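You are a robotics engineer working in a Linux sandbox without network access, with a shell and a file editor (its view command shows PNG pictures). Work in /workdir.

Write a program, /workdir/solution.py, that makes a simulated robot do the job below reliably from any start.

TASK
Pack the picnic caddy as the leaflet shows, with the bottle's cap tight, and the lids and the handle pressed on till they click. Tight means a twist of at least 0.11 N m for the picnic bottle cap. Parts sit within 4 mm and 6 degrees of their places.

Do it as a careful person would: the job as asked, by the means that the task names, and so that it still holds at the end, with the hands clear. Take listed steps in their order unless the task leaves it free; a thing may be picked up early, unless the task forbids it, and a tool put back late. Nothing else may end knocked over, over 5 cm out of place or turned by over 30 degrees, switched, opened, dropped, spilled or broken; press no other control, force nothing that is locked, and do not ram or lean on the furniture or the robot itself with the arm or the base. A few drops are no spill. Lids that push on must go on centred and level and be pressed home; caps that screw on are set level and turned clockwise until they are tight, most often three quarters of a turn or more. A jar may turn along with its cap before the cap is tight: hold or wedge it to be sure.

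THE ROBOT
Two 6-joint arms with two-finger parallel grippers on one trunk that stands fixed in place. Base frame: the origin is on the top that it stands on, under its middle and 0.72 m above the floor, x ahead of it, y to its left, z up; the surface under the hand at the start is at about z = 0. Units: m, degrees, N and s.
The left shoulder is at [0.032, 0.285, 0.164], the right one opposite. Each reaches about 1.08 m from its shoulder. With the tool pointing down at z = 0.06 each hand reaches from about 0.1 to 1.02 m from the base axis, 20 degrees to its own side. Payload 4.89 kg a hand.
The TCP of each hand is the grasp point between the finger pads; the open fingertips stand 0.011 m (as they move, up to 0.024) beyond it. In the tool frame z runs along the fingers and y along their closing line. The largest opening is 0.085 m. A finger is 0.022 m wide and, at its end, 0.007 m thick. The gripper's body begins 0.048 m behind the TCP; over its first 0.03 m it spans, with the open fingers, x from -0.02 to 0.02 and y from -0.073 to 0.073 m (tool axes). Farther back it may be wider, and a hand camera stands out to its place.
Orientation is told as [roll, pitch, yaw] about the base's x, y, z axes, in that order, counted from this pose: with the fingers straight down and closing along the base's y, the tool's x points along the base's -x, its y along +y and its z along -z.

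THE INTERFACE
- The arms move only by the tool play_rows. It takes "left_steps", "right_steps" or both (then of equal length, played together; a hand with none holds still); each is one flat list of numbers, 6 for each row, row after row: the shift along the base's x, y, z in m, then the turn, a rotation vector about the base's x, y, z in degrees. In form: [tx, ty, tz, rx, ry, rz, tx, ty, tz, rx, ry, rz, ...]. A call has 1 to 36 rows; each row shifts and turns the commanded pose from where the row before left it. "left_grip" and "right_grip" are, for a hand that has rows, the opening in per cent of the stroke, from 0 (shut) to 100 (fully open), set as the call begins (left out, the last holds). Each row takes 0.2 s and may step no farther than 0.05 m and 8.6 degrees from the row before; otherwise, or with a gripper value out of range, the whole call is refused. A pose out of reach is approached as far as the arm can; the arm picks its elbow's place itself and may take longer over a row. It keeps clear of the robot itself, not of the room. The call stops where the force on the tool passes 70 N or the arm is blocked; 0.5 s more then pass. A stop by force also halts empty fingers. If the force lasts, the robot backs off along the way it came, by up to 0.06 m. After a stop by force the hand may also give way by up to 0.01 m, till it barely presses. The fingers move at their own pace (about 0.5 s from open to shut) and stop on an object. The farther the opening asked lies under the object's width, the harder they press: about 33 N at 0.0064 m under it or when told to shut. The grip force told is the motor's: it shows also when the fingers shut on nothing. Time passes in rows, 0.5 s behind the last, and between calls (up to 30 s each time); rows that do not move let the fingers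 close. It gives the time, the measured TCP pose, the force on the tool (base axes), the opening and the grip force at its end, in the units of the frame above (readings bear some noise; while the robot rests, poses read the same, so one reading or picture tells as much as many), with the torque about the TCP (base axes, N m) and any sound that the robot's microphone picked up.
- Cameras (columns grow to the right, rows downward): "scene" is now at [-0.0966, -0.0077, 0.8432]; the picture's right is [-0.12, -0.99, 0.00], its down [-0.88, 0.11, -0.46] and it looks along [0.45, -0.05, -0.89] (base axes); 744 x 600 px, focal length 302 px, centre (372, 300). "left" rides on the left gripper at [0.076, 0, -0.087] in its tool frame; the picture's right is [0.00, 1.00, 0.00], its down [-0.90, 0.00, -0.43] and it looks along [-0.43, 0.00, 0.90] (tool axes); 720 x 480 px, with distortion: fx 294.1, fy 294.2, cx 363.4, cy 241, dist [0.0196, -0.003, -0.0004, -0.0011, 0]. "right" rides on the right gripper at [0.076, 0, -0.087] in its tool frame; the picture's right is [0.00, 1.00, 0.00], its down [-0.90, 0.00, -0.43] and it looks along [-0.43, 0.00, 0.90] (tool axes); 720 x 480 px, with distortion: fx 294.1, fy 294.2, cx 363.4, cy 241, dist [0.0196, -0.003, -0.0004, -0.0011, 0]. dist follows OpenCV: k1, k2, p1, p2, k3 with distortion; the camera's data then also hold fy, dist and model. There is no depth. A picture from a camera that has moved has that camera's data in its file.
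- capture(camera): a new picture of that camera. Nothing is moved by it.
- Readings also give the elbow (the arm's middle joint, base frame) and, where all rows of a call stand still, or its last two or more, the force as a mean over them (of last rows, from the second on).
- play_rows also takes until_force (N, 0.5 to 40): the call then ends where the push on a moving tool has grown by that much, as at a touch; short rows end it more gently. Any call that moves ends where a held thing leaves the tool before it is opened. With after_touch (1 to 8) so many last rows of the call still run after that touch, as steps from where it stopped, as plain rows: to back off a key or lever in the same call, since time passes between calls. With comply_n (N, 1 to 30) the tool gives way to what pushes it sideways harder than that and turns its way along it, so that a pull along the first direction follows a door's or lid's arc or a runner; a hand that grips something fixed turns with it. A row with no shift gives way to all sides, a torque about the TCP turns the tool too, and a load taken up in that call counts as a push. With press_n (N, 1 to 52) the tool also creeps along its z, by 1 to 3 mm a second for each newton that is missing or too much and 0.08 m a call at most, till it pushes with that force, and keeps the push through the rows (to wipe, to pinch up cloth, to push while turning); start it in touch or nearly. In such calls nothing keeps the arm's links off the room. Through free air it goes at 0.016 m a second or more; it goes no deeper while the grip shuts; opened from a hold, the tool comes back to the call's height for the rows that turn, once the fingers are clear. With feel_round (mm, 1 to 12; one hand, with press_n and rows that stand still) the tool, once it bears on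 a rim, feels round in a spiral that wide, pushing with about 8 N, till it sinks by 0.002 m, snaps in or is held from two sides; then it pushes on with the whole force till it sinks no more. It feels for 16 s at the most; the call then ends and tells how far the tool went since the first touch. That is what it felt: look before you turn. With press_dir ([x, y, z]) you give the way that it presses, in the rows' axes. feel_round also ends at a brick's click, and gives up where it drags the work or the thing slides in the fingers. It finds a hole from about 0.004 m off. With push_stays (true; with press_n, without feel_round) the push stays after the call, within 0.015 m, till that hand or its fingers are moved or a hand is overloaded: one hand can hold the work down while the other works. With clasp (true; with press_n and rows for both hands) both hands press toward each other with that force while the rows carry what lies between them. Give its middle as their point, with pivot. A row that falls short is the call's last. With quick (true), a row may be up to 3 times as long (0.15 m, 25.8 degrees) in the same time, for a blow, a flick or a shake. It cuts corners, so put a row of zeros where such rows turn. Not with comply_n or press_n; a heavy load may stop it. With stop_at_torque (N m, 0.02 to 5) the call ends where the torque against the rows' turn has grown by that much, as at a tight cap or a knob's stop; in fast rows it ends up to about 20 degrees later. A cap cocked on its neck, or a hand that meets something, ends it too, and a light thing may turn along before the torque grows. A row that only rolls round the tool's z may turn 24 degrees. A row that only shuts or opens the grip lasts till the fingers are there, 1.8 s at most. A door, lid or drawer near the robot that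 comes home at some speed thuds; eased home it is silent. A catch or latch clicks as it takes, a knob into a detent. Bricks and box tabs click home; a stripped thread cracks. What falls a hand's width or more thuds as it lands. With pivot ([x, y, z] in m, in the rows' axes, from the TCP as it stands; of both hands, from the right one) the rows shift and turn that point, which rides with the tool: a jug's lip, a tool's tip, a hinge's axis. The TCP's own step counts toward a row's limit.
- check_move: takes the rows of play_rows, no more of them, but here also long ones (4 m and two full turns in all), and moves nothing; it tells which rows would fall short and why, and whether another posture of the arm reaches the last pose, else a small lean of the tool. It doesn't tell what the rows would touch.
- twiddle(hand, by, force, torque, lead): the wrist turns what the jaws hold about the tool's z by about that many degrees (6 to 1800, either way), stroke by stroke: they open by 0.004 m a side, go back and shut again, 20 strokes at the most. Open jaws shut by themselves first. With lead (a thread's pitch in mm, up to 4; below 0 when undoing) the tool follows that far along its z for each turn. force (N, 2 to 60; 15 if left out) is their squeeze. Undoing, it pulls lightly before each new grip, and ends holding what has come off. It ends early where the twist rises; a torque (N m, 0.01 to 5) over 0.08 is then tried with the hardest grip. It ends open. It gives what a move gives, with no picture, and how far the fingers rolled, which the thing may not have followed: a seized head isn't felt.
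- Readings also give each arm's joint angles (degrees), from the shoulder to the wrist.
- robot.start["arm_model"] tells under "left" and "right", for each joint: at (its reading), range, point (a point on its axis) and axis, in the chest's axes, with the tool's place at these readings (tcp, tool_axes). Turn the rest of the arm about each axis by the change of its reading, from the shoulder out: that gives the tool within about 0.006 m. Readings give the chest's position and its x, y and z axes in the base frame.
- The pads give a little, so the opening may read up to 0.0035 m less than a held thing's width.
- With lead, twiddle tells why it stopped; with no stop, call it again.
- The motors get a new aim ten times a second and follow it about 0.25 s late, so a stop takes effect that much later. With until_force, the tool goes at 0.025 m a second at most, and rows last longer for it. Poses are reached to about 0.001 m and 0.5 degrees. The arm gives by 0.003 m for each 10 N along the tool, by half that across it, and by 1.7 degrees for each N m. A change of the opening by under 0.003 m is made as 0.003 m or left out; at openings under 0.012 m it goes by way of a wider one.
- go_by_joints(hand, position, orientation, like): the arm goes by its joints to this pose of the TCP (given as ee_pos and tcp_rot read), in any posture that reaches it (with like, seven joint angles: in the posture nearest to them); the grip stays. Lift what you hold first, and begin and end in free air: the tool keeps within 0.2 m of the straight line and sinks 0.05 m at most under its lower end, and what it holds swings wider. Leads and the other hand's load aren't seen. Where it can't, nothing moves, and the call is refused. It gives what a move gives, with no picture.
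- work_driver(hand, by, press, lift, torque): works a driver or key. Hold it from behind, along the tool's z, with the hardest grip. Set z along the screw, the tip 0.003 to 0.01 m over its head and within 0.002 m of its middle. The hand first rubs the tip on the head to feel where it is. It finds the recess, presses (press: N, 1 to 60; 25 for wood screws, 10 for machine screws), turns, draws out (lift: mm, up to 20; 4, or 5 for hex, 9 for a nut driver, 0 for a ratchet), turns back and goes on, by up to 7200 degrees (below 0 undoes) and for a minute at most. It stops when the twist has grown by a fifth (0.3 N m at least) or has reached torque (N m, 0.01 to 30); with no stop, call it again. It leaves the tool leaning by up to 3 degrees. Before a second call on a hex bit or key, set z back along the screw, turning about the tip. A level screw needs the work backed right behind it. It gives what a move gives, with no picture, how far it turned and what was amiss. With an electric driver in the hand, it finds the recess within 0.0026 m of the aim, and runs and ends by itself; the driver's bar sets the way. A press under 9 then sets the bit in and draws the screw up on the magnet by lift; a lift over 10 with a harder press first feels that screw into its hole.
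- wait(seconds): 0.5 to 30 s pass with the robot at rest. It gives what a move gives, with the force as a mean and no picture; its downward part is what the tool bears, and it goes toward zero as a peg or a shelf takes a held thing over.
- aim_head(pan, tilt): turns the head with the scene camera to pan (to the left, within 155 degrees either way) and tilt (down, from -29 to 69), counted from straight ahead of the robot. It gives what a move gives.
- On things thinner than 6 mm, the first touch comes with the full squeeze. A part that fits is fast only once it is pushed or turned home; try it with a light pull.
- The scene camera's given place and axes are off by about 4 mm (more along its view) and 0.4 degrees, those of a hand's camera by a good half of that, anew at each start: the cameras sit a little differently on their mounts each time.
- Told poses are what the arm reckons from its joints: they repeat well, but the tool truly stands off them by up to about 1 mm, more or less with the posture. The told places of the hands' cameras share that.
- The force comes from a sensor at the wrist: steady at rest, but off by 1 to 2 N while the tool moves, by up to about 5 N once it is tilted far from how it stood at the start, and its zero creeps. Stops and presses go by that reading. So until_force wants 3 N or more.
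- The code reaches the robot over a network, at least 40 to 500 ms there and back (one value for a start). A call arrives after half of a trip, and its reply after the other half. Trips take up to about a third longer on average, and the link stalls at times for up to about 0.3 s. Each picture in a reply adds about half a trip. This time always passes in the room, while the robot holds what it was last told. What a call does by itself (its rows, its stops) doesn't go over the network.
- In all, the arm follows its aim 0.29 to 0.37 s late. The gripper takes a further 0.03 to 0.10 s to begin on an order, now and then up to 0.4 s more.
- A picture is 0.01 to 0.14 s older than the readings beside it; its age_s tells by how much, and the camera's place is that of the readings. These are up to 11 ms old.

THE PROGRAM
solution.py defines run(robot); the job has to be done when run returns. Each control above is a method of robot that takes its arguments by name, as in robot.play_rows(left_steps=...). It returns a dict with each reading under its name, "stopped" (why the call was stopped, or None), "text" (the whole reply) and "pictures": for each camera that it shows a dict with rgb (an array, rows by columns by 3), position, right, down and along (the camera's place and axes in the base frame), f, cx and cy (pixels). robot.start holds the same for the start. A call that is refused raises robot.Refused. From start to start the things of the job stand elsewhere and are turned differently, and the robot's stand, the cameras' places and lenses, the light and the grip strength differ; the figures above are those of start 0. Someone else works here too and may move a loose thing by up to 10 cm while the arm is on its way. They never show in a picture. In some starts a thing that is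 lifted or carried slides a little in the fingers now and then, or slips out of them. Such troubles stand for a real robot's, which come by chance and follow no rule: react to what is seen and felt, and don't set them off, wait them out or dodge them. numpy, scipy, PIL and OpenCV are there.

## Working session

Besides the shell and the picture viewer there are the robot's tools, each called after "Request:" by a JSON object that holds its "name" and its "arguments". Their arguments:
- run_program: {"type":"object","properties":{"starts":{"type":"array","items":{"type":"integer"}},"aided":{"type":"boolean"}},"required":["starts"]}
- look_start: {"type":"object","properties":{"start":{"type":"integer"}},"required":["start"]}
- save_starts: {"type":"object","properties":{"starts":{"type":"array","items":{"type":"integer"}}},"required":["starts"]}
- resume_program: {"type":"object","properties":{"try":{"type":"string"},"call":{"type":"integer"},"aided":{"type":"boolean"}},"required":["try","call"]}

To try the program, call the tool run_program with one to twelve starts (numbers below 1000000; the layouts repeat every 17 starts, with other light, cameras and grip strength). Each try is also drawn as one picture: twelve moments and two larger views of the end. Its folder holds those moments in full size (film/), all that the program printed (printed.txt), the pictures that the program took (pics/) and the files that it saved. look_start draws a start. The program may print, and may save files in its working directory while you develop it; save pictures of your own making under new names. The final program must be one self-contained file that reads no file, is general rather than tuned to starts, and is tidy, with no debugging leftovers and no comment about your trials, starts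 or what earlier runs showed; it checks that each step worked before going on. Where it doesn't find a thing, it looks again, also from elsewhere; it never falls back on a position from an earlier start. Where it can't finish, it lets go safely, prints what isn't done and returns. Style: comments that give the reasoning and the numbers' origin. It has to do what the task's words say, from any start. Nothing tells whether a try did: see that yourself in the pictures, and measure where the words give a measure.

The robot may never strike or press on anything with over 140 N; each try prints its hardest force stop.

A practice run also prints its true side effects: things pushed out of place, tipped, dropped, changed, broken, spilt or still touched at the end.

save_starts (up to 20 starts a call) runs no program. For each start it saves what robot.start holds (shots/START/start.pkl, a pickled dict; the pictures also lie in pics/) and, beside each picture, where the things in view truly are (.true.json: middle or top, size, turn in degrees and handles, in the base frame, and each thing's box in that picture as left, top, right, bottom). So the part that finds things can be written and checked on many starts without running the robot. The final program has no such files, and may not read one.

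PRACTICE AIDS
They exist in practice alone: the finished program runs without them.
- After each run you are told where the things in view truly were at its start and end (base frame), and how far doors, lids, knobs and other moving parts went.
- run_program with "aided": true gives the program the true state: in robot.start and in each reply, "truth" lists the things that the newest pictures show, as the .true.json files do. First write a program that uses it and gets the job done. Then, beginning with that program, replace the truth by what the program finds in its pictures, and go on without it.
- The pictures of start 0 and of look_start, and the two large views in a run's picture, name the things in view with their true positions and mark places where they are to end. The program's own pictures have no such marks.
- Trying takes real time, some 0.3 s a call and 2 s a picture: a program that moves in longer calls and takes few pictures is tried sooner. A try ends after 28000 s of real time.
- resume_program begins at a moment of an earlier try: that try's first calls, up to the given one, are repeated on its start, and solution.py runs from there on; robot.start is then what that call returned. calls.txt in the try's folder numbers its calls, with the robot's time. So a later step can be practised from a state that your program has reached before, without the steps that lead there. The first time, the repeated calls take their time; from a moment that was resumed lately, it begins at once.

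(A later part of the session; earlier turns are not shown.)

```bash
cd /workdir && cat src/00_head.py src/10_kin.py src/20_parts.py
```

```text
"""Pack the picnic caddy as its leaflet shows."""
import collections
import copy
import functools
import itertools

import cv2
import numpy as np
from scipy.spatial.transform import Rotation

MM = 0.001


# ======================================================================================
# Arm geometry
# ======================================================================================
# Lengths are read off robot.start["arm_model"]. They are given for the right arm; the left
# one is its mirror image in y and has the same joint readings. Angles are in degrees.
ARM_BASE = np.array([0.06, -0.42, 0.164])  # where the first two joint axes cross
UPPER_ARM, FOREARM = 0.425, 0.392
SHOULDER_OUT, ELBOW_BACK, WRIST_OUT = 0.138, 0.131, 0.127  # steps along the second joint's axis
WRIST_DROP, WRIST_TO_TCP = 0.100, 0.2422
# The told ranges less a few degrees; the elbow and the fifth joint are also kept away from
# the stretched postures, in which the arm could not follow straight rows.
JOINT_LOW = np.array([-160.0, -80.0, 14.0, -55.0, 15.0, -171.0])
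JOINT_HIGH = np.array([160.0, 105.0, 160.0, 260.0, 165.0, 171.0])
HANDS = ("left", "right")
OTHER = {"left": "right", "right": "left"}
MIRROR = {"left": np.array([1.0, -1.0, 1.0]), "right": np.ones(3)}
UP = np.array([0.0, 0.0, 1.0])
TOOL_DOWN = np.diag([-1.0, 1.0, -1.0])  # the tool's axes at roll = pitch = yaw = 0
STROKE = 0.085
CAMERA_PLACE = np.array([0.076, 0.0, -0.087])  # in the tool's frame


def rot_z(degrees):
    return Rotation.from_euler("z", degrees, degrees=True).as_matrix()


def rot_y(degrees):
    return Rotation.from_euler("y", degrees, degrees=True).as_matrix()


def frame(position=(0, 0, 0), axes=np.eye(3)):
    """A pose as a 4 x 4 matrix."""
    pose = np.eye(4)
    pose[:3, :3], pose[:3, 3] = axes, position
    return pose


def shifted(pose, shift):
    """The pose moved along the base's axes."""
    return frame(pose[:3, 3] + shift, pose[:3, :3])


def apply(pose, points):
    return np.asarray(points) @ pose[:3, :3].T + pose[:3, 3]


def yaw_of(pose):
    return np.degrees(np.arctan2(pose[1, 0], pose[0, 0]))


def lean_of(pose):
    """Angle between a part's axis and the vertical."""
    return np.degrees(np.arccos(np.clip(pose[2, 2], -1, 1)))


def is_level(pose):
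    """Whether a part stands on one of its ends."""
    return not 5 < lean_of(pose) < 175


def wrap(degrees):
    return (degrees + 180.0) % 360.0 - 180.0


def unit(vectors):
    return vectors / np.maximum(np.linalg.norm(vectors, axis=-1, keepdims=True), 1e-12)


def arm_chain(hand, joints):
    """For rows of joint angles: the tool poses, and the links as capsules (ends, radii)."""
    q = np.radians(np.atleast_2d(joints))
    sin, cos = np.sin(q), np.cos(q)
    zero = np.zeros(len(q))
    ahead = np.stack([cos[:, 0], sin[:, 0], zero], 1)
    side = np.stack([-sin[:, 0], cos[:, 0], zero], 1)

    def leaning(angle):
        return np.sin(angle)[:, None] * ahead + np.cos(angle)[:, None] * UP

    base = ARM_BASE + 0 * ahead
    shoulder = base + SHOULDER_OUT * side
    elbow = shoulder + UPPER_ARM * leaning(q[:, 1])
    forearm = elbow - ELBOW_BACK * side
    wrist1 = forearm + FOREARM * leaning(q[:, 1] + q[:, 2])
    wrist2 = wrist1 + WRIST_OUT * side
    pitch = q[:, 1] + q[:, 2] - q[:, 3]
    out = leaning(pitch + np.pi / 2)
    wrist3 = wrist2 + WRIST_DROP * out
    z = -sin[:, 4:5] * leaning(pitch) + cos[:, 4:5] * side
    x = -cos[:, 5:6] * out - sin[:, 5:6] * np.cross(z, out)
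    mirror = MIRROR[hand]
    poses = np.tile(np.eye(4), (len(q), 1, 1))
    poses[:, :3, :3] = np.stack([x, np.cross(z, x), z], 2) * mirror[:, None] * mirror
    poses[:, :3, 3] = (wrist3 + WRIST_TO_TCP * z) * mirror
    links = [(base - 0.16 * UP, base + 0.01 * UP), (base, shoulder + 0.012 * side), (shoulder, elbow),
             (elbow + 0.02 * side, forearm), (forearm, wrist1 + 0.04 * (wrist1 - forearm)), (wrist1, wrist2),
             (wrist2 - 0.02 * out, wrist3), (wrist3 - 0.02 * z, wrist3 + 0.13 * z)]
    return poses, np.array(links).transpose(2, 0, 1, 3) * mirror


# Radii of the links in arm_chain's order (column, shoulder, upper arm, elbow, forearm and the
# three wrist housings), measured by touch and by where check_move draws the line. The two long
# links are solid some 20 mm farther out than they look, and the forearm past its end as well.
LINK_RADII = np.array([0.076, 0.070, 0.076, 0.070, 0.056, 0.044, 0.044, 0.040])


def solve_joints(hand, poses):
    """Joint angles (elbow up) for tool poses, and whether each is within reach and range."""
    poses = np.reshape(poses, (-1, 4, 4))
    mirror = MIRROR[hand]
    x, z = poses[:, :3, 0] * mirror, poses[:, :3, 2] * mirror
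    wrist3 = poses[:, :3, 3] * mirror - WRIST_TO_TCP * z - ARM_BASE
    offset = SHOULDER_OUT - ELBOW_BACK + WRIST_OUT
    radius = np.hypot(wrist3[:, 0], wrist3[:, 1])
    q1 = np.arctan2(wrist3[:, 1], wrist3[:, 0]) - np.arcsin(offset / np.maximum(radius, offset))
    ahead = np.stack([np.cos(q1), np.sin(q1), 0 * q1], 1)
    side = np.cross(UP, ahead)
    q5 = np.arccos(np.clip((z * side).sum(1), -1, 1))
    pitch = np.arctan2(-(z * ahead).sum(1), -z[:, 2])
    out = np.cos(pitch)[:, None] * ahead - np.sin(pitch)[:, None] * UP
    wrist2 = wrist3 - WRIST_DROP * out
    far, high = (wrist2 * ahead).sum(1), wrist2[:, 2]
    bend = (far ** 2 + high ** 2 - UPPER_ARM ** 2 - FOREARM ** 2) / (2 * UPPER_ARM * FOREARM)
    q3 = np.arccos(np.clip(bend, -1, 1))
    q2 = np.arctan2(far, high) - np.arctan2(FOREARM * np.sin(q3), UPPER_ARM + FOREARM * np.cos(q3))
    q6 = np.arctan2(-(x * np.cross(z, out)).sum(1), -(x * out).sum(1))
    joints = np.degrees(np.stack([q1, q2, q3, q2 + q3 - pitch, q5, q6], 1))
    joints[:, 0] = wrap(joints[:, 0])
    # Close to the first joint's axis a short step of the tool asks for a wide swing of the arm.
    reachable = (radius > offset + 0.03) & ((joints > JOINT_LOW) & (joints < JOINT_HIGH)).all(1)
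    return joints, reachable


def tip_reach(opening):
    """How far the fingertips stand beyond the TCP. They swing on 57.5 mm links, which gives
    the told 11 mm when open and 24 mm when shut."""
    return np.sqrt(0.0575 ** 2 - (0.037 - (STROKE - opening) / 2) ** 2) - 0.033


# ======================================================================================
# The things of the job
# ======================================================================================
class Solid:
    """A round or a square solid, given by sections (half x, half y, height) and its y, in mm."""

    def __init__(self, is_round, sections, y=0.0):
        self.is_round, self.offset = is_round, np.array([0, y * MM, 0])
        self.half_x, self.half_y, self.z = np.array(sections, float).T * MM

    def distance(self, points):
        x, y, z = np.moveaxis(points - self.offset, -1, 0)
        half_x = np.interp(z, self.z, self.half_x)
        if self.is_round:
            beyond = [np.hypot(x, y) - half_x]
        else:
            beyond = [abs(x) - half_x, abs(y) - np.interp(z, self.z, self.half_y)]
        beyond = np.array(beyond + [np.maximum(self.z[0] - z, z - self.z[-1])])
        return np.linalg.norm(np.maximum(beyond, 0), axis=0) + np.minimum(beyond.max(0), 0)

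    def skin(self):
        """Points on the solid's sides, at most 12 mm apart in height."""
        z = np.linspace(self.z[0], self.z[-1], int(np.ptp(self.z) / 0.012) + 2)
        angles = np.radians(np.arange(0, 360, 22.5))
        ring = np.stack([np.cos(angles), np.sin(angles)], 1)
        if not self.is_round:
            ring /= abs(ring).max(1, keepdims=True)
        half = np.stack([np.interp(z, self.z, self.half_x), np.interp(z, self.z, self.half_y)], 1)
        return np.c_[(half[:, None] * ring).reshape(-1, 2), np.repeat(z, len(ring))] + self.offset


class Loop:
    """A round bar bent to a rectangle with round corners, upright along x. The sizes (mm) are
    those of the bar's middle line, and the bar's radius."""

    is_round = False

    def __init__(self, half_x, bottom, top, corner, radius):
        self.middle, self.corner, self.radius = (bottom + top) / 2 * MM * UP, corner * MM, radius * MM
        self.inner = np.array([half_x - corner, (top - bottom) / 2 - corner]) * MM
        self.z = np.array([bottom - radius, top + radius]) * MM
        angles = np.radians(np.arange(5, 366, 10))
        out = np.stack([np.cos(angles), np.sin(angles)], 1)
        arcs = self.inner * np.sign(out) + self.corner * out
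        run = np.r_[0, np.cumsum(np.linalg.norm(np.diff(arcs, axis=0), axis=1))]
        x, z = (np.interp(np.arange(40) / 40 * run[-1], run, values) for values in arcs.T)
        self.line = np.stack([x, 0 * x, z], 1) + self.middle
        self.tangents = unit(np.roll(self.line, -1, axis=0) - np.roll(self.line, 1, axis=0))

    def distance(self, points):
        beyond = abs(points - self.middle)[..., ::2] - self.inner
        aside = np.linalg.norm(np.maximum(beyond, 0), axis=-1) + np.minimum(beyond.max(-1), 0) - self.corner
        return np.hypot(aside, points[..., 1]) - self.radius

    def skin(self):
        across = np.array([0.0, 1.0, 0.0])
        return np.vstack([self.line + self.radius * out for out in (across, -across, np.cross(across, self.tangents))])


def lathe(*profile):
    return Solid(True, [(radius, radius, z) for radius, z in profile])


def block(half_x, half_y, bottom, top):
    return Solid(False, [(half_x, half_y, bottom), (half_x, half_y, top)])


# Shapes in mm, measured in close pictures. A thing's origin is the middle of its foot; flat
# parts are wide along their x.
SHAPES = {
    "caddy": [block(120, 80, 0, 36)],
    "bottle": [lathe((27.9, 0), (27.9, 120), (15.8, 145), (15.8, 166))],
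    "cap": [lathe((20.5, 0), (20.5, 20.5))],
    "beaker": [lathe((23.5, 0), (23.5, 30)), lathe((27.2, 30), (27.2, 67))],
    "small tub": [lathe((21.2, 0), (21.2, 49.5))],
    "medium tub": [lathe((24.2, 0), (24.2, 59.5))],
    "large tub": [lathe((27.2, 0), (27.2, 69.5))],
    "small lid": [lathe((24.2, 0), (24.2, 13))],
    "medium lid": [lathe((27.2, 0), (27.2, 13))],
    "large lid": [lathe((30.2, 0), (30.2, 13))],
    "fork": [Solid(False, [(6, 2.5, 0), (6, 2.5, 70), (4, 2, 94), (12, 2, 104), (10.7, 1.2, 136)])],
    "spoon": [Solid(False, [(6, 2.5, 0), (6, 2.5, 70), (4, 2, 98)]),
              Solid(False, [(4, 0.5, 98), (11, 0.5, 105), (14, 0.5, 117), (11, 0.5, 130), (4, 0.5, 137)], y=-3)],
    "handle": [block(14, 3.5, 0, 152), block(21, 12, 26, 30), Loop(44, 158, 195, 12, 5.5)],
    "rack": [block(27, 16, 0, 29)],  # the wood round one flat part's slot
    "leaflet": [Solid(False, [(210, 96.5, 0), (210, 3, 265)])],
    "gift box": [block(125, 85, 0, 210)],
    "wall": [block(10, 1500, 0, 1500)],
    "next bench": [block(600, 300, 0, 300)],  # beside the table, with cartons on it
    "shroud": [block(220, 180, -500, 176)],  # all that a caddy may fill after it was moved by 10 cm
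}
SIZES = ("small", "medium", "large")
TUBS = tuple(size + " tub" for size in SIZES)
LIDS = tuple(size + " lid" for size in SIZES)
FLAT = ("fork", "spoon", "handle")
ENDS_ALIKE = ("cap",) + TUBS + LIDS  # their outline does not tell which end is the open one
PARTS = ["bottle", "cap", "beaker", "beaker", "spoon", "fork", *TUBS, *LIDS, "handle"]  # in the leaflet's order

# The caddy's x runs to the right of the leaflet's view from above, its y to the back.
# Wells are (x, y, radius) and slots (x, y, half x, half y), measured on the caddy's top.
WELLS = {"bottle": (-80, 40, 29.0), "beaker": (80, 40, 24.4), "small tub": (-80, -43, 22.1),
         "medium tub": (0, -43, 25.1), "large tub": (80, -43, 28.1)}
SLOTS = {"fork": (-22, 50, 6.5, 3.03), "spoon": (22, 50, 6.5, 3.03), "handle": (0, 0, 15.5, 4.35)}
CADDY_TOP, WELL_FLOOR = 0.036, 0.006


class Thing:
    def __init__(self, kind, pose):
        self.kind, self.pose, self.shape = kind, pose, SHAPES[kind]
        self.is_round = self.shape[0].is_round
        self.height = self.shape[-1].z[-1]
        self.skin = np.vstack([solid.skin() for solid in self.shape])
        self.bound = np.linalg.norm(self.skin - self.height / 2 * UP, axis=1).max()

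    @property
    def middle(self):
        return apply(self.pose, self.height / 2 * UP)

    def distance(self, points, far=0.1):
        """Signed distance of points from the thing; beyond far it is not worked out."""
        result = np.full(points.shape[:-1], far)
        near = ((points - self.middle) ** 2).sum(-1) < (self.bound + far) ** 2
        if near.any():
            local = (points[near] - self.pose[:3, 3]) @ self.pose[:3, :3]
            result[near] = np.min([solid.distance(local) for solid in self.shape], 0)
        return result
```

```bash
cd /workdir && cat src/30_room.py src/40_plan.py
```

```text
# ======================================================================================
# Clearance and paths
# ======================================================================================
def box_points(x, y, z):
    """Points on the surface of a box (ranges in m), at most 14 mm apart."""
    axes = [np.linspace(low, high, int((high - low) / 0.014) + 2) for low, high in (x, y, z)]
    grid = np.stack(np.meshgrid(*axes), -1).reshape(-1, 3)
    return grid[((grid == grid.min(0)) | (grid == grid.max(0))).any(1)]


def gripper_boxes(opening):
    """The gripper as boxes in the tool's frame: those of the two pads, then all the others.
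    The task's figures are completed by pictures of one hand taken with the other."""
    face, tip = opening / 2, tip_reach(opening)
    span = 0.063 + 0.012 * opening / STROKE

    def both_sides(x, y, z):
        return [(x, y, z), (x, (-y[1], -y[0]), z)]

    pads = (both_sides((-0.011, 0.011), (face, face + 0.007), (tip - 0.006, tip))
            + both_sides((-0.011, 0.011), (face, face + 0.013), (tip - 0.038, tip - 0.006)))
    rest = both_sides((-0.02, 0.02), (face, face + 0.033), (tip - 0.062, tip - 0.038))  # knuckles
    rest += [((-0.02, 0.02), (-span, span), (-0.09, tip - 0.062)),  # links and palm
             ((0.065, 0.105), (-0.021, 0.021), (-0.117, -0.078)),  # camera
             ((-0.058, -0.03), (-0.017, 0.017), (-0.122, -0.082))]  # box across from the camera
    return pads, rest


@functools.lru_cache(maxsize=64)
def gripper_points(opening):
    return [np.vstack([box_points(*box) for box in boxes]) for boxes in gripper_boxes(opening)]


def along_links(links):
    """Middles and radii of balls that fill an arm's links, from the shoulder on."""
    counts = {1: 5, 2: 10, 3: 5, 4: 11, 5: 5, 6: 4, 7: 6}  # enough for a ball every 40 to 50 mm
    index = np.repeat(list(counts), list(counts.values()))
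    share = np.concatenate([np.linspace(0, 1, n) for n in counts.values()])[:, None]
    return links[:, index, 0] * (1 - share) + links[:, index, 1] * share, LINK_RADII[index], index


def capsule_distance(points, ends, radius):
    """Distance of points (N x P x 3) from a capsule, or from one capsule for each N."""
    start, axis = ends[..., None, 0, :], ends[..., None, 1, :] - ends[..., None, 0, :]
    offset = points - start
    share = np.clip((offset * axis).sum(-1) / (axis * axis).sum(-1), 0, 1)
    return np.linalg.norm(offset - share[..., None] * axis, axis=-1) - radius


# The robot's own head post as capsules: foot, bracket, pole and head.
POST = [(np.array(ends), radius) for ends, radius in (
    ([[0, 0, 0], [0, 0, 0.04]], 0.052), ([[-0.12, 0, 0.09], [0.05, 0, 0.09]], 0.033),
    ([[-0.012, 0, 0.1], [-0.165, 0, 0.79]], 0.022), ([[-0.17, 0, 0.85], [-0.12, 0, 0.85]], 0.09))]


def arm_capsules(hand, joints):
    """An idle arm as capsules; fat ones stand for its gripper and camera."""
    poses, links = arm_chain(hand, joints)
    gripper = [([[0, -0.045, -0.06], [0, 0.045, -0.06]], 0.04), ([[0, -0.04, 0], [0, 0.04, 0]], 0.025),
               ([[-0.04, 0, -0.1], [0.085, 0, -0.1]], 0.033)]
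    return list(zip(links[0], LINK_RADII)) + [(apply(poses[0], ends), radius) for ends, radius in gripper]


FOOTINGS = POST[:1] + [arm_capsules(hand, np.zeros(6))[0] for hand in HANDS]  # where the robot stands on the table


def carried(poses, points):
    """Points of the tool's frame in the base frame, for each of the poses."""
    return points @ poses[:, :3, :3].transpose(0, 2, 1) + poses[:, None, :3, 3]


class Sweep:
    """Judges postures of one arm: with this opening and load, among these things and capsules."""

    # What the models may be off by: the pads are known best, the arms' housings worst.
    HAND_DOUBT, ARM_DOUBT, ROBOT_DOUBT = 0.003, 0.008, 0.012
    AMPLE = 0.025  # more room than this earns nothing
    CRUISE = 0.09  # hands and loads cross over the tallest tub, in case someone has moved it

    def __init__(self, hand, things, capsules, opening=STROKE, load=None):
        self.hand, self.things, self.capsules, self.load = hand, things, capsules, load
        self.pads, self.body = gripper_points(round(opening, 3))

    def slack(self, joints):
        """Spare room (N x 5) of the pads, the rest of the hand, the arm and the load among the
        things, and of all these against the robot itself."""
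        poses, links = arm_chain(self.hand, joints)
        balls, radii, index = along_links(links)
        pads, body = carried(poses, self.pads), carried(poses, self.body)
        load = pads if self.load is None else carried(poses, self.load)
        groups = [(pads, 0.0), (body, self.HAND_DOUBT), (balls, radii + self.ARM_DOUBT), (load, 0.0)]
        slack = np.full((len(poses), 5), self.AMPLE)
        for column, (points, size) in enumerate(groups):
            for thing in self.things:
                gaps = thing.distance(points, np.max(size) + self.AMPLE) - size
                slack[:, column] = np.minimum(slack[:, column], gaps.min(1))
        for column in (1, 2):
            points, size = groups[column]
            slack[:, column] = np.minimum(slack[:, column], (points[..., 2] - size).min(1))
        # Pads and loads work right at the table, so for them it only counts once they are in it.
        for column in (0, 3):
            lowest = groups[column][0][..., 2].min(1)
            slack[:, column] = np.where(lowest < 0.0015, lowest - 0.0015, slack[:, column])
        hand = np.concatenate([pads[:, ::3], body[:, ::2], load[:, ::5]], 1)
        points = np.concatenate([hand, balls], 1)
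        sizes = np.r_[np.zeros(hand.shape[1]), radii]
        gaps = [(capsule_distance(points, *capsule) - sizes).min(1) for capsule in self.capsules]
        outer = np.r_[np.ones(hand.shape[1], bool), index >= 6]  # what can meet the arm's own links
        for link in range(3):
            gaps.append((capsule_distance(points[:, outer], links[:, link], LINK_RADII[link]) - sizes[outer]).min(1))
        gaps.append(capsule_distance(hand, links[:, 4], LINK_RADII[4]).min(1))
        slack[:, 4] = np.minimum(np.min(gaps, 0) - self.ROBOT_DOUBT, self.AMPLE)
        return slack

    def strain(self, joints):
        """For each posture 0 with ample room, growing as it shrinks, infinite with none."""
        slack = self.slack(joints)
        return np.where(slack.min(1) > 0, ((1 - slack / self.AMPLE) ** 2).sum(1), np.inf)

    def route(self, start, goal, vias=()):
        """A path of joint angles from start to goal, or None: straight up, across by the joints
        and straight down. Low ones are preferred, since a load then has least to fall."""
        ends = arm_chain(self.hand, [start, goal])[0]
        hanging = np.vstack([self.pads, self.body] + ([] if self.load is None else [self.load]))
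        lowest = self.CRUISE + (ends[:, 2, 3] - carried(ends, hanging)[..., 2].min(1)).max()
        least = np.minimum(self.slack([start, goal]).min(0), 0) - 0.001  # it may begin in a tight spot
        for via in [()] + [(joints,) for joints in vias]:
            best, best_cost = None, np.inf
            for height in max(lowest, ends[:, 2, 3].min()) + np.arange(0, 0.42, 0.05):
                (up, up_ok), (down, down_ok) = (solve_joints(self.hand, upright_line(end, height)) for end in ends)
                if not (up_ok[1:].all() and down_ok[1:].all()):
                    break
                up[0], down[0] = start, goal
                path = fine_path(self.hand, np.vstack([up, *via, down[::-1]]))
                cost = len(path) / 100
                if cost > best_cost:
                    break
                slack = self.slack(path)
                cost += ((1 - slack / self.AMPLE) ** 2).sum() / 20
                if cost < best_cost and (slack > least).all():
                    best, best_cost = path, cost
            if best is not None:
                return best
        return None


def upright_line(pose, height):
    """Poses from this one straight up to that height."""
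    rise = max(height - pose[2, 3], 0.0)
    return np.array([shifted(pose, step * UP) for step in np.linspace(0, rise, int(np.ceil(rise / 0.03)) + 1)])


def fine_path(hand, corners):
    """Joint angles along straight lines between the corners, so close together that the tool
    and the wrist step by about 15 mm or 5 degrees at most."""
    poses, links = arm_chain(hand, corners)
    path = [corners[0]]
    for i, (start, end) in enumerate(itertools.pairwise(corners)):
        swing = np.radians(abs(end - start)[0]) * np.linalg.norm(links[i:i + 2, 7, 0] - links[0, 0, 1], axis=1).max()
        shift = np.linalg.norm(poses[i + 1, :3, 3] - poses[i, :3, 3])
        count = int(np.ceil(max(max(swing, shift) / 0.015, abs(end - start).max() / 5, 1)))
        path.extend(np.linspace(start, end, count + 1)[1:])


def posture(hand_turn, reach, height, roll=0.0):
    """Joint angles with the first and the last joint as given and the tool pointing down, so far
    out from the arm's base and so high."""
    offset = SHOULDER_OUT - ELBOW_BACK + WRIST_OUT
    joints = solve_joints("right", frame([ARM_BASE[0] + reach, ARM_BASE[1] + offset, height], TOOL_DOWN))[0][0]
    joints[0], joints[5] = hand_turn, roll
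    return joints


# ======================================================================================
# Choosing a hand and a grip
# ======================================================================================
class Grip:
    """A way to hold a part: where it is so wide (mm), with the tool's axis meeting the part's so
    high up (mm) and so deep behind the fingertips (mm). The tool leans about its closing line
    (above 0: the camera's side sinks) and may be twisted about its own axis."""

    def __init__(self, width, height, deep, lean, spins, cost=0.0, room=22, twist=0):
        self.width, self.height, self.lean, self.spins, self.twist = width * MM, height * MM, lean, spins, twist
        self.cost = cost
        self.approach = min(self.width + room * MM, STROKE)
        self.release = min(self.width + 0.012, self.approach)
        self.ahead = tip_reach(self.width - 0.002) - deep * MM  # from the TCP to where the axes meet
        self.by_edges = spins is BY_EDGES

    def tool(self, spin):
        """The tool's pose in the part's frame."""
        axes = rot_z(spin) @ rot_y(-self.lean) @ TOOL_DOWN @ rot_z(self.twist)
        return frame(self.height * UP - self.ahead * axes[:, 2], axes)


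ALL_ROUND, BY_FACES, BY_EDGES = np.arange(0, 360, 10), (0, 180), (90, 270)


def both_ways(leans):
    """The leans to either side, each with the size of its cosine and its sine."""
    return [(lean, abs(np.cos(np.radians(lean))), abs(np.sin(np.radians(lean))))
            for lean in sorted({*leans, *(-lean for lean in leans)})]


def top_grips(width, low, leans, spins=ALL_ROUND, cost=0.0):
    """Grips with the lowest corner of the 22 mm wide pads so high on the part."""
    return [Grip(width, low + 8 * cos + 11 * sin, 8, lean, spins, cost) for lean, cos, sin in both_ways(leans)]


def edge_grips(width, height, leans, past):
    """Grips on the edges of a flat part that lies on the table; the pads reach so far past its middle."""
    return [Grip(width, height, (past - 11 * cos) / sin, lean, BY_EDGES, 3, room=14)
            for lean, cos, sin in both_ways(leans)]


# Parts are taken near their top, so that the pads stay over the caddy when they are home. Grips
# that lean by 30 degrees or more also serve to stand a part up that lies on its side.
GRIPS = {
    "bottle": top_grips(32, 147, (0, 20, 40)) + top_grips(56, 88, (30, 45, 60), cost=0.5),
    "cap": top_grips(41, 5, (0, 15, 30, 45)),
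    "beaker": top_grips(54, 46, (0, 20, 32, 45, 60)),
    "small tub": top_grips(42, 36, (0, 20, 32, 45, 60)),
    "medium tub": top_grips(48, 42, (0, 20, 32, 45, 60)),
    "large tub": top_grips(54, 50, (0, 20, 32, 45, 60)),
    "small lid": top_grips(49, 3, (0, 15, 30, 45)),
    "medium lid": top_grips(55, 3, (0, 15, 30, 45)),
    "large lid": top_grips(61, 3, (0, 15, 30, 45)),
    "fork": top_grips(4, 108, (0, 10, 20, 30), BY_FACES) + edge_grips(12, 50, (40, 50, 60), 0.8),
    "spoon": top_grips(6, 106, (0, 10, 20, 30), BY_FACES) + edge_grips(12, 50, (40, 50, 60), 0.8),
    "handle": top_grips(11.5, 184, (0, 10, 20, 30), BY_FACES) + edge_grips(32, 112, (40, 50, 60), 5),
}


def any_grips(part):
    """Many more grips, for a part that has fallen and lies close to other things or on its head:
    all along it, from either end, with little room beside the pads, and across its two ends."""
    leans, length = (45, 68, 90, 112, 135), part.height / MM
    if part.kind == "handle":  # to the fingers its stem is a wedge, 40 mm wide at the collar and 28 at the loop
        return [grip for width, height in ((38, 52), (35, 82), (32, 112), (30, 135))
                for grip in edge_grips(width, height, leans, 5)]
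    if not part.is_round:
        return [grip for height in (10, 33, 56) for grip in edge_grips(12, height, leans, 0.8)]
    width = 2 * part.shape[-1].half_x.max() / MM
    stations = {"bottle": [(56, 15), (56, 45), (56, 75), (56, 104), (32, 160)], "beaker": [(47, 8), (54, 38), (54, 60)]}
    stations = stations.get(part.kind, [(width, height) for height in (-3.5, length / 2, length + 3.5)])
    grips = [Grip(width, height, 8, lean, ALL_ROUND, room=10) for width, height in stations
             for lean, _, _ in both_ways(leans) if 0 < height < length or (height > 0) == (abs(lean) < 90)]
    if length < 75:
        grips += [Grip(length, length / 2, 8, lean, ALL_ROUND, room=10, twist=90) for lean in (90, -90)]
    return grips


HOVER = 0.055  # over a grip: the fingertips clear the part by 30 mm and the camera sees all of it


class Plan:
    """One hand's tool poses at the part and at its goal, and the paths that lead there."""

    def __init__(self, part, hand, grip, pick, place, cost):
        self.part, self.hand, self.grip, self.pick, self.place, self.cost = part, hand, grip, pick, place, cost
        self.park = self.approach = self.onward = None  # filled in by find_paths

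    def is_like(self, other):
        """Whether both bring the same hand from nearly the same side."""
        return self.hand == other.hand and abs(self.pick - other.pick)[:3, :3].max() < 0.4


def pose_strain(hand, things, capsules, poses, stages):
    """The worst strain of each tool pose over stages of (height above it, opening)."""
    # The hand comes and goes straight from above: it has to point down, with its closing line within
    # 21 degrees of level. Plumb is best, and the camera sees more when its side sinks than when it rises.
    camera_side, closing, pointing = poses[:, 2, :3].T
    leaning = np.degrees(np.arccos(np.clip(-pointing, -1, 1))) / np.where(camera_side < 0, 50, 36)
    worst = np.where((pointing < -0.45) & (abs(closing) < 0.36), 0.0, np.inf)
    for rise, opening in stages:
        live = np.flatnonzero(np.isfinite(worst))
        if len(live) == 0:
            break
        joints, reachable = solve_joints(hand, [shifted(pose, rise * UP) for pose in poses[live]])
        worst[live[~reachable]] = np.inf
        if reachable.any():
            strain = Sweep(hand, things, capsules, opening).strain(joints[reachable])
            # Spare range on every joint leaves room for the corrections that a close look asks for.
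            spare = np.minimum(joints - JOINT_LOW, JOINT_HIGH - joints)[reachable].min(1)
            worst[live[reachable]] = np.maximum(worst[live[reachable]], strain + np.maximum(1 - spare / 12, 0))
    return worst + leaning


def foot_is_hidden(part, tool, things):
    """Whether the camera of a hand that holds a flat part cannot see the edges of its foot."""
    stem = part.shape[0]
    edges = np.array([[1, 0, 0], [-1, 0, 0]]) * stem.half_x[0]
    return hidden(apply(part.pose, edges), apply(tool, CAMERA_PLACE), things + [part]).all()


def transfer_plans(things, part, goal, rise, choices=None):
    """The ways to take the part to the goal pose, which it enters from so high above, with one
    of the choices of grip."""
    others = [thing for thing in things if thing is not part]
    plans = []
    for hand, grip in itertools.product(HANDS, choices or GRIPS[part.kind]):
        tools = np.array([grip.tool(spin) for spin in grip.spins])
        picks, places = part.pose @ tools, goal @ tools
        fixed = POST + arm_capsules(OTHER[hand], np.zeros(6))[:1]  # of the other arm, just its column
        pick_strain = pose_strain(hand, others, fixed, picks, [(0, grip.approach), (0, grip.width), (HOVER, STROKE)])
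        if np.isinf(pick_strain).all():
            continue
        place_strain = pose_strain(hand, others, fixed, places, [(0, grip.release), (rise, grip.width)])
        if part.is_round:  # its turn about its own axis is free, so each end takes its best
            pairs = itertools.product(spread_best(pick_strain), spread_best(place_strain))
        else:  # the slots leave half a millimetre, so the foot has to be steered by sight
            pairs = zip(range(len(tools)), range(len(tools)))
            waiting = Thing(part.kind, shifted(goal, rise * UP))
            place_strain += [1.5 * foot_is_hidden(waiting, waiting.pose @ tool, others) for tool in tools]
        for i, j in pairs:
            # A short reach makes for a stiff and true arm, and leaves the other one in peace.
            reach = sum(np.linalg.norm(pose[:2, 3] - (ARM_BASE * MIRROR[hand])[:2]) for pose in (picks[i], places[j]))
            cost = pick_strain[i] + place_strain[j] + grip.cost + reach
            plans.append(Plan(part, hand, grip, picks[i], places[j], cost))
    return [plan for plan in plans if np.isfinite(plan.cost)]


def smoothed(strain):
    """The strain of each spin with a little of its neighbours', which favours the middle of a free range."""
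    return strain + 0.1 * sum(np.roll(np.minimum(strain, 4), step) for step in (-2, -1, 1, 2))


def spread_best(strain):
    """The best of 36 spins, and the best that is at least 60 degrees from it."""
    score = smoothed(strain)
    first = score.argmin()
    far = abs(wrap(10.0 * (np.arange(len(score)) - first))) >= 60
    return first, np.where(far, score, np.inf).argmin()


PARK_REACH, PARK_HEIGHT = 0.2, 0.7  # an idle hand waits folded up, above the other arm's wrist
DETOURS = [posture(turn, reach, height) for reach, height in ((0.4, 0.45), (0.25, 0.6)) for turn in (0, 40, -40)]


def find_paths(plan, things, joints, rise):
    """Fills in the path that takes the other arm out of the way, the one to the hover over the
    part and the one from the part to its goal. Tells whether there are such paths."""
    part, hand, idle, grip = plan.part, plan.hand, OTHER[plan.hand], plan.grip
    others = [thing for thing in things if thing is not part]
    stops = [shifted(plan.pick, HOVER * UP), plan.pick, shifted(plan.place, rise * UP), plan.place]
    stops = solve_joints(hand, stops)[0]
    load = apply(np.linalg.inv(plan.pick) @ part.pose, part.skin)
    turn, roll = joints[idle][[0, 5]]
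    parks = [posture(to, PARK_REACH, PARK_HEIGHT, roll) for to in np.r_[turn, np.arange(-110, 50, 15)]]
    costs = [Sweep(hand, [], arm_capsules(idle, park), grip.approach).strain(stops).max()
             + Sweep(idle, things, POST).strain([park])[0] + abs(park[0] - turn) / 400
             + max(park[0] + 20, 0) / 100 for park in parks]  # turned outward it is least in the way
    for index in np.argsort(costs)[:4]:
        if np.isinf(costs[index]):
            break
        capsules = POST + arm_capsules(idle, parks[index])
        plan.park = Sweep(idle, things, POST + arm_capsules(hand, joints[hand])).route(joints[idle], parks[index])
        if plan.park is None:
            continue
        plan.approach = Sweep(hand, things, capsules).route(joints[hand], stops[0], DETOURS)
        if plan.approach is None:
            continue
        carry = Sweep(hand, others, capsules, grip.width, load).route(stops[0], stops[2], DETOURS)
        if carry is not None:
            plan.onward = np.vstack([stops[1], carry, stops[3]])
            return True
    return False
```

```bash
cd /workdir && cat src/50_see.py
```

```text
# ======================================================================================
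# Pictures
# ======================================================================================
class Camera:
    """What is learnt about one hand's camera: its pose in the tool's frame and its colour cast.
    The place told with a picture is only a first guess: against the told tool it wanders by
    over a millimetre as the wrist rolls, which a camera that is screwed on cannot do."""

    def __init__(self, picture, tool):
        axes = np.stack([picture["right"], picture["down"], picture["along"]], 1)
        self.seat = np.linalg.inv(tool) @ frame(picture["position"], Rotation.from_matrix(axes).as_matrix())
        self.greys = []

    def balanced(self, rgb):
        """The picture scaled so that the grey table reads 1 in every channel."""
        sample = rgb[::6, ::6].reshape(-1, 3) + 1.0
        grey = sample[(sample.min(1) > 45) & (sample.max(1) < 1.35 * sample.min(1))]
        level = np.median(grey if len(grey) > 200 else sample, axis=0)
        if len(grey) > 200 or not self.greys:
            self.greys.append(level / level.mean())
        return (rgb / (np.median(self.greys, axis=0) * level.mean())).astype(np.float32)


# Colours as ranges of log(red / green) and log(green / blue), wide enough for shade and gloss.
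COLOURS = {"green": ((-0.7, -0.04), (0.16, 2.5)), "orange": ((0.34, 2.5), (0.1, 2.5)),
           "yellow": ((0.05, 0.42), (0.45, 2.5)), "cream": ((0.0, 0.24), (0.045, 0.3)),
           "olive": ((-0.5, 0.02), (0.14, 2.5)),
           "steel": ((-0.09, 0.07), (-0.1, 0.06)), "paper": ((-0.03, 0.14), (-0.04, 0.14))}
COLOUR_OF = {"caddy": "orange", "handle": "orange", "spoon": "yellow", "cap": "cream", "beaker": "cream",
             "leaflet": "paper", "fork": "olive", **dict.fromkeys(("table",) + TUBS, "steel"),
             **dict.fromkeys(("bottle", "gift box") + LIDS, "green")}
PALE = ("cap", "beaker") + TUBS  # their colours are also the room's
FAR = 0.75  # farther from the camera, a lid's wall is under 5 pixels high


class View:
    """A hand camera's picture, with all that is needed to lay a model over it."""

    def __init__(self, camera, picture, tool, opening, capsules):
        self.camera, self.lens, self.tool = camera, picture, tool
        self.rgb = camera.balanced(picture["rgb"])
        self.size = np.array(self.rgb.shape[1::-1])
        self.cache = {}
        self.free_depth = self.paint_robot(opening, capsules)

    @property
    def pose(self):
        return self.tool @ self.camera.seat

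    def project(self, points, pose=None):
        """Pixels and depths of points in the base frame (OpenCV's lens model)."""
        pose = self.pose if pose is None else pose
        x, y, depth = np.moveaxis((points - pose[:3, 3]) @ pose[:3, :3], -1, 0)
        x, y = x / np.maximum(depth, 0.01), y / np.maximum(depth, 0.01)
        k1, k2, p1, p2, _ = self.lens["dist"]
        r2 = np.minimum(x * x + y * y, 3.0)  # far outside the picture the polynomial would fold back
        scale = 1 + r2 * (k1 + k2 * r2)
        column = self.lens["f"] * (x * scale + 2 * p1 * x * y + p2 * (r2 + 2 * x * x)) + self.lens["cx"]
        row = self.lens["fy"] * (y * scale + 2 * p2 * x * y + p1 * (r2 + 2 * y * y)) + self.lens["cy"]
        return np.stack([column, row], -1), depth

    def paint_robot(self, opening, capsules):
        """For each pixel, how far the camera sees before the robot itself is in the way."""
        free = np.full(self.rgb.shape[:2], 9.0, np.float32)
        balls = [(*self.project(middle), radius) for ends, radius in capsules
                 for middle in np.linspace(*ends, int(np.linalg.norm(ends[1] - ends[0]) / 0.03) + 2)]
        for pixel, depth, radius in sorted(balls, key=lambda ball: -ball[1]):
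            if depth > 0.1 and abs(pixel).max() < 1500:
                cv2.circle(free, pixel.astype(int), int(1.1 * self.lens["f"] * radius / depth), depth, -1)
        pads, rest = gripper_boxes(opening)
        for box in pads + rest[:2] + [((-0.02, 0.02), (-0.075, 0.075), (-0.06, -0.048))]:
            corners = apply(self.tool, list(itertools.product(*box)))
            hull = cv2.convexHull(self.project(corners)[0].astype(np.int32))
            cv2.fillConvexPoly(free, hull, 0)
            cv2.polylines(free, [hull], True, 0, 7)  # a few pixels for what the boxes are off by
        free[:4], free[-4:], free[:, :4], free[:, -4:] = 0, 0, 0, 0
        return free

    def without(self, things):
        """This view with the known things blanked out, so that they cannot pass for others."""
        view = copy.copy(self)
        view.free_depth = self.free_depth.copy()
        for thing in things:
            for solid in thing.shape if thing.kind in COLOUR_OF else ():
                pixels, depths = self.project(apply(thing.pose, solid.skin()))
                if (depths > 0.03).any():
                    hull = cv2.convexHull(pixels[depths > 0.03].astype(np.int32))
                    cv2.fillConvexPoly(view.free_depth, hull, 0)
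                    cv2.polylines(view.free_depth, [hull], True, 0, 5)
        return view

    def at(self, image, pixels):
        column, row = np.moveaxis(np.clip(pixels + 0.5, 0, self.size - 1).astype(int), -1, 0)
        return image[row, column]

    def shows(self, pixels, depths):
        return (depths > 0.03) & (depths < self.at(self.free_depth, pixels))

    def coloured(self, kind, pixels, spread=0):
        """Whether the picture has this kind of thing's colour within spread of the pixels, from 0 to 1."""
        colour = COLOUR_OF[kind]
        if colour not in self.cache:
            log = np.log(cv2.GaussianBlur(self.rgb, (0, 0), 1.0) + 0.04)  # the offset calms dark grain
            mask, white = (cv2.inRange(-np.diff(log, axis=2), *np.array(COLOURS[name]).T) for name in (colour, "paper"))
            if colour == "cream":  # under a lamp it bleaches, and is then 1.3 to 1.9 times as bright as the table
                mask |= white * (self.rgb.mean(2) > 1.3)
            self.cache[colour] = cv2.GaussianBlur(mask, (0, 0), 1.0)
        return self.at(cv2.dilate(self.cache[colour], np.ones((2 * spread + 1,) * 2)), pixels) / 255

    def edges(self, pixels, blur):
        """The edges' direction within about blur of the pixels, as the cosine and sine of twice the
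        normal's angle. Their length saturates, so that a faint rim counts like a bold one."""
        if blur not in self.cache:
            smooth = cv2.GaussianBlur(self.rgb, (0, 0), 0.7)
            across, down = (cv2.Sobel(smooth, -1, *order, scale=1 / 8) for order in ((1, 0), (0, 1)))
            xx, yy, xy = (cv2.GaussianBlur((a * b).mean(2), (0, 0), blur)
                          for a, b in ((across, across), (down, down), (across, down)))
            grain = 3 * np.median(xx + yy) + 1e-4
            self.cache[blur] = (127 * np.dstack([xx - yy, 2 * xy]) / (xx + yy + grain)[..., None]).astype(np.int8)
        return self.at(self.cache[blur], pixels) / 127


def place_camera_by_fingers(views):
    """A first measure, good to about 1 mm, of where the camera of these views sits on its hand:
    the open fingers are all that stays dark in every one of them."""
    view = views[0]
    brightest = cv2.GaussianBlur(np.max([each.rgb.mean(2) for each in views], axis=0), (0, 0), 1.0)
    dark = np.argwhere(brightest < 0.6)[:, ::-1]  # the fingers read 0.3 and the table 1
    corners = apply(view.tool, [[0.011, -0.041, 0.0055], [0.011, 0.041, 0.0055]])  # the pads' rounded ones
    expected, found = view.project(corners)[0], []
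    for pixel, inward in zip(expected, (1, -1)):
        near = dark[np.linalg.norm(dark - pixel, axis=1) < 30]
        if len(near) == 0:
            return
        reach = near @ [inward, -1]
        found.append(near[reach >= reach.max() - 2].mean(0))
    slopes = [(view.project(corners, view.pose @ frame(MM * axis))[0] - expected).ravel() for axis in np.eye(3)]
    shift = np.linalg.lstsq(np.transpose(slopes), (found - expected).ravel(), rcond=None)[0]
    if np.linalg.norm(shift) < 12:  # mm; more than that is no fault of the mount
        view.camera.seat = view.camera.seat @ frame(MM * shift)


# ======================================================================================
# Laying a thing's outline over the pictures
# ======================================================================================
def ring_edge(middle, radius, cap, count, hollow=False):
    """Rows (point, tangent, the normals of the two faces that meet) along a round edge."""
    angles = 2 * np.pi * (np.arange(count) + 0.5) / count
    out = np.stack([np.cos(angles), np.sin(angles), 0 * angles], 1)
    return np.stack([middle + radius * out, np.cross(UP, out), cap + 0 * out, -out if hollow else out], 1)


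def straight_edge(start, end, first, second):
    """The same along a straight edge; its corners are left out."""
    length = np.linalg.norm(end - start)
    count = int(np.clip(length / 0.005, min(length / 0.0015, 3), 14))
    points = start + (end - start) * (np.arange(count)[:, None] + 0.7) / (count + 0.4)
    return np.stack([points, *(unit(v) + 0 * points for v in (end - start, first, second))], 1)


def square_edges(solid, middle=(0, 0, 0), hollow=False):
    """The edges of a square solid: up its corners and round its two ends. Of a hole, its mouth."""
    signs = np.array([[1, 1], [-1, 1], [-1, -1], [1, -1]])
    corners = middle + solid.offset + np.array([np.c_[signs * (x, y), np.full(4, z)]
                                                for x, y, z in zip(solid.half_x, solid.half_y, solid.z)])
    following = np.roll(corners, -1, axis=1)
    faces = np.cross(following[:-1] - corners[:-1], corners[1:] - corners[:-1]) * (-1 if hollow else 1)
    edges = [straight_edge(corners[-1, i], following[-1, i], UP, faces[-1, i]) for i in range(4)]
    if not hollow:
        edges += [straight_edge(corners[0, i], following[0, i], -UP, faces[0, i]) for i in range(4)]
        edges += [straight_edge(corners[level, i], corners[level + 1, i], faces[level, i - 1], faces[level, i])
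                  for level in range(len(faces)) for i in range(4)]
    return edges


# Inner radii of the open rims: without them a fit takes a rim's inner edge for its outer one.
RIM_INSIDE = {"beaker": 0.0243, "bottle": 0.0132, "small tub": 0.0199, "medium tub": 0.0229, "large tub": 0.0259}


@functools.cache
def sharp_edges(kind):
    edges = []
    for solid in SHAPES[kind]:
        if solid.is_round:
            edges += [ring_edge(solid.z[0] * UP, solid.half_x[0], -UP, 20)]
            if solid is SHAPES[kind][-1]:
                edges += [ring_edge(solid.z[-1] * UP, solid.half_x[-1], UP, 48)]
        elif isinstance(solid, Solid):
            edges += square_edges(solid)
    if kind in RIM_INSIDE:
        edges += [ring_edge(SHAPES[kind][-1].z[-1] * UP, RIM_INSIDE[kind], UP, 32, hollow=True)]
    if kind == "caddy":
        for x, y, radius in WELLS.values():
            edges += [ring_edge([x * MM, y * MM, CADDY_TOP], radius * MM, UP, 32, hollow=True)]
        for x, y, half_x, half_y in SLOTS.values():
            edges += square_edges(block(half_x, half_y, -1, 0), [x * MM, y * MM, CADDY_TOP], hollow=True)
    return np.concatenate(edges)


def outline(kind, eyes, step=1):
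    """A thing's edges as seen from eyes (N x 3, in its own frame): points, tangents, directions
    into the thing (N x S x 3 each) and whether each faces the eye."""
    point, tangent, first, second = sharp_edges(kind)[::step].transpose(1, 0, 2)
    sight = eyes[:, None] - point
    faces = np.array([(sight * first).sum(-1), (sight * second).sum(-1)]) > 0
    # The edges of a flat part lie too close together to be told apart, but for its contour.
    facing = faces[0] ^ faces[1] if kind in FLAT else faces[0] | faces[1]
    pieces = [(point + 0 * sight, tangent + 0 * sight, -first - second + 0 * sight, facing)]
    for solid in SHAPES[kind]:  # round sides have their edges where the line of sight grazes them
        if isinstance(solid, Loop):
            line, tangent = (np.tile(values[::step], (2, 1)) for values in (solid.line, solid.tangents))
            across = np.cross(tangent, unit(eyes[:, None] - line)) * np.repeat([1, -1], len(line) // 2)[:, None]
            out = unit(across)
            pieces.append((line + solid.radius * out, tangent + 0 * out, -out, np.linalg.norm(across, axis=-1) > 0.3))
        elif solid.is_round:
            count = max(int(np.ptp(solid.z) / 0.007 / step), 1)
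            z = np.tile(solid.z[0] + np.ptp(solid.z) * (np.arange(count) + 0.5) / count, 2)
            radius = np.interp(z, solid.z, solid.half_x)
            slope = (np.interp(z + 1e-5, solid.z, solid.half_x) - radius) / 1e-5
            cosine = (radius + slope * (eyes[:, 2:] - z)) / np.maximum(np.hypot(eyes[:, :1], eyes[:, 1:2]), 1e-6)
            angle = np.arctan2(eyes[:, 1:2], eyes[:, :1]) + np.repeat([1, -1], count) * np.arccos(cosine.clip(-1, 1))
            out = np.stack([np.cos(angle), np.sin(angle), 0 * angle], -1)
            pieces.append((radius[:, None] * out + z[:, None] * UP, slope[:, None] * out + UP, -out, abs(cosine) < 0.9))
    return [np.concatenate(part, axis=1) for part in zip(*pieces)]


def drawn(view, kind, poses, step=1):
    """The outline of a thing at each of the poses in a view: its points in the thing's frame,
    their pixels, the outward normals in the picture and whether each can show."""
    eyes = ((view.pose[:3, 3] - poses[:, :3, 3])[:, None] @ poses[:, :3, :3])[:, 0]
    points, tangents, inward, facing = outline(kind, eyes, step)
    pixels, depths = view.project(carried(poses, points))
    along = unit(view.project(carried(poses, points + 1e-4 * tangents))[0] - pixels)
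    # Seen from the eye, the thing lies on this side of its edge.
    side = np.sign((np.cross(points - eyes[:, None], tangents) * inward).sum(-1))
    normals = side[..., None] * np.stack([along[..., 1], -along[..., 0]], -1)
    return points, pixels, normals, facing & view.shows(pixels, depths)


def rough_scores(kind, poses, views, blur, step):
    """For many poses, the share of the outline that has an edge nearby and the colour within."""
    hits, counts = np.zeros(len(poses)), np.zeros(len(poses))
    for view in views:
        pixels, depths = view.project(carried(poses, [[0, 0, SHAPES[kind][-1].z[-1] / 2]])[:, 0])
        framed = np.flatnonzero((depths > 0.05) & (depths < FAR) & (abs(pixels / view.size - 0.5) < 0.6).all(1))
        for batch in np.array_split(framed, len(framed) // 500 + 1):
            _, pixels, normals, seen = drawn(view, kind, poses[batch], step)
            x, y = np.moveaxis(normals, -1, 0)
            edge = view.edges(pixels, blur)
            match = (edge[..., 0] * (x * x - y * y) + edge[..., 1] * 2 * x * y).clip(-0.3, 1)
            hits[batch] += (seen * match * view.coloured(kind, pixels - blur * normals, blur)).sum(1)
            counts[batch] += seen.sum(1)
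    return hits / (counts + 40 / step)  # the added count keeps a glimpse from scoring high


def hidden(points, eye, things):
    """Whether the line of sight to each point passes through one of the things."""
    reach = np.r_[0.003, 0.006, np.arange(0.01, 0.1, 0.005), np.arange(0.1, 0.4, 0.01)]
    sight = eye - points
    rays = points[:, None] + np.minimum(reach, np.linalg.norm(sight, axis=1)[:, None])[..., None] * unit(sight)[:, None]
    return np.any([(thing.distance(rays, 0.0) < -0.0006).any(1) for thing in things], axis=0)


def find_edges(view, kind, pixels, normals, reach):
    """Looks along each normal, up to reach pixels, for an edge with the thing's colour within.
    Gives how far out it lies and how sure it is (0 to 1)."""
    offsets = np.arange(-reach - 1, reach + 1.1, 0.5)
    line = pixels[:, None] + offsets[:, None] * normals[:, None]
    beside = normals[:, None, ::-1] * [1, -1]
    profile = np.mean([cv2.remap(view.rgb, (line + side * beside).astype(np.float32), None, cv2.INTER_CUBIC)
                       for side in (-1, 0, 1)], axis=0)
    slope = np.sqrt(((profile[:, 2:] - profile[:, :-2]) ** 2).mean(2))
    before, here, after = slope[:, :-2], slope[:, 1:-1], slope[:, 2:]
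    offsets = offsets[2:-2]
    colour, beyond = (view.coloured(kind, line[:, 2:-2] + side * normals[:, None]) for side in (-1.5, 1.5))
    if kind in FLAT:  # its other side is within reach too; there the colour lies beyond the edge
        colour = colour * (colour >= beyond)
    # A step of 5 % of the table's brightness in one pixel stands well clear of the grain.
    sure = (here >= before) & (here > after)
    sure = sure * here ** 2 / (here ** 2 + 0.035 ** 2) * np.minimum(0.15 + 1.5 * colour, 1)
    best = (sure * here ** 0.3 * np.exp(-0.5 * (offsets / reach) ** 2)).argmax(1)
    before, here, after, sure = (values[np.arange(len(best)), best] for values in (before, here, after, sure))
    return offsets[best] + 0.25 * ((after - before) / np.maximum(2 * here - before - after, 1e-9)).clip(-1, 1), sure


def nudge(change):
    """A small change of pose from shifts in mm and turns in degrees."""
    return frame(change[:3] * MM, Rotation.from_rotvec(change[3:], degrees=True).as_matrix())


SEAT_DOUBT = np.array([2.5, 2.5, 2.5, 0.3, 0.3, 0.3])  # mm and degrees, as the task tells


def fit(thing, views, things, doubt, reaches=(4, 2, 1.5), basis=None, calibrate=False):
    """The pose, near the thing's own, at which its outline lies best on the edges in the views.
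    Doubt tells how far it may be off (mm, degrees) along and about the axes of the basis, its own
    by default. With calibrate, the seat of the views' camera is fitted too. Also gives the share
    of the visible outline that then lies on an edge, and the number of visible points."""
    basis = thing.pose if basis is None else basis
    within = np.linalg.inv(basis) @ thing.pose
    doubt = np.r_[doubt, SEAT_DOUBT * calibrate]
    free = np.flatnonzero(doubt)
    change = np.zeros(12)
    others = [other for other in things if other is not thing]

    def pose_of(change):
        return basis @ nudge(change[:6]) @ within

    def misses(change):
        pose, seat = pose_of(change), nudge(change[6:])
        return np.concatenate([((view.project(apply(pose, points), view.pose @ seat)[0] - found) * normals).sum(1)
                               for view, points, normals, found, _ in matches])

    for reach in reaches:
        pose, matches = pose_of(change), []
        for view in views:
            points, _, normals, seen = (part[0] for part in drawn(view, thing.kind, pose[None]))
            if seen.sum() >= 4:
                seen[seen] = ~hidden(apply(pose, points[seen]), view.pose[:3, 3], others + [Thing(thing.kind, pose)])
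            if seen.sum() >= 4:
                pixels = view.project(apply(pose, points[seen]), view.pose @ nudge(change[6:]))[0]
                offsets, sure = find_edges(view, thing.kind, pixels, normals[seen], reach)
                matches.append((view, points[seen], normals[seen], pixels + offsets[:, None] * normals[seen], sure))
        if not matches:
            return thing.pose, 0.0, 0
        sure = np.concatenate([match[-1] for match in matches])
        miss = misses(change)
        slopes = np.stack([(misses(change + 0.01 * np.eye(12)[i]) - miss) / 0.01 for i in free], 1)
        step = np.zeros(len(free))
        for scale in np.geomspace(reach, reach / 4, 5):  # stray edges lose their weight by and by
            weights = sure / (1 + ((miss + slopes @ step) / scale) ** 2) ** 2
            prior = doubt[free] ** -2.0
            step = -np.linalg.solve(slopes.T * weights @ slopes + np.diag(prior),
                                    slopes.T * weights @ miss + prior * change[free])
        change[free] += step
    share = (sure * np.exp(-0.5 * (misses(change) / 0.8) ** 2)).mean()
    if calibrate:
        views[0].camera.seat = views[0].camera.seat @ nudge(change[6:])
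    return pose_of(change), share, len(sure)
```

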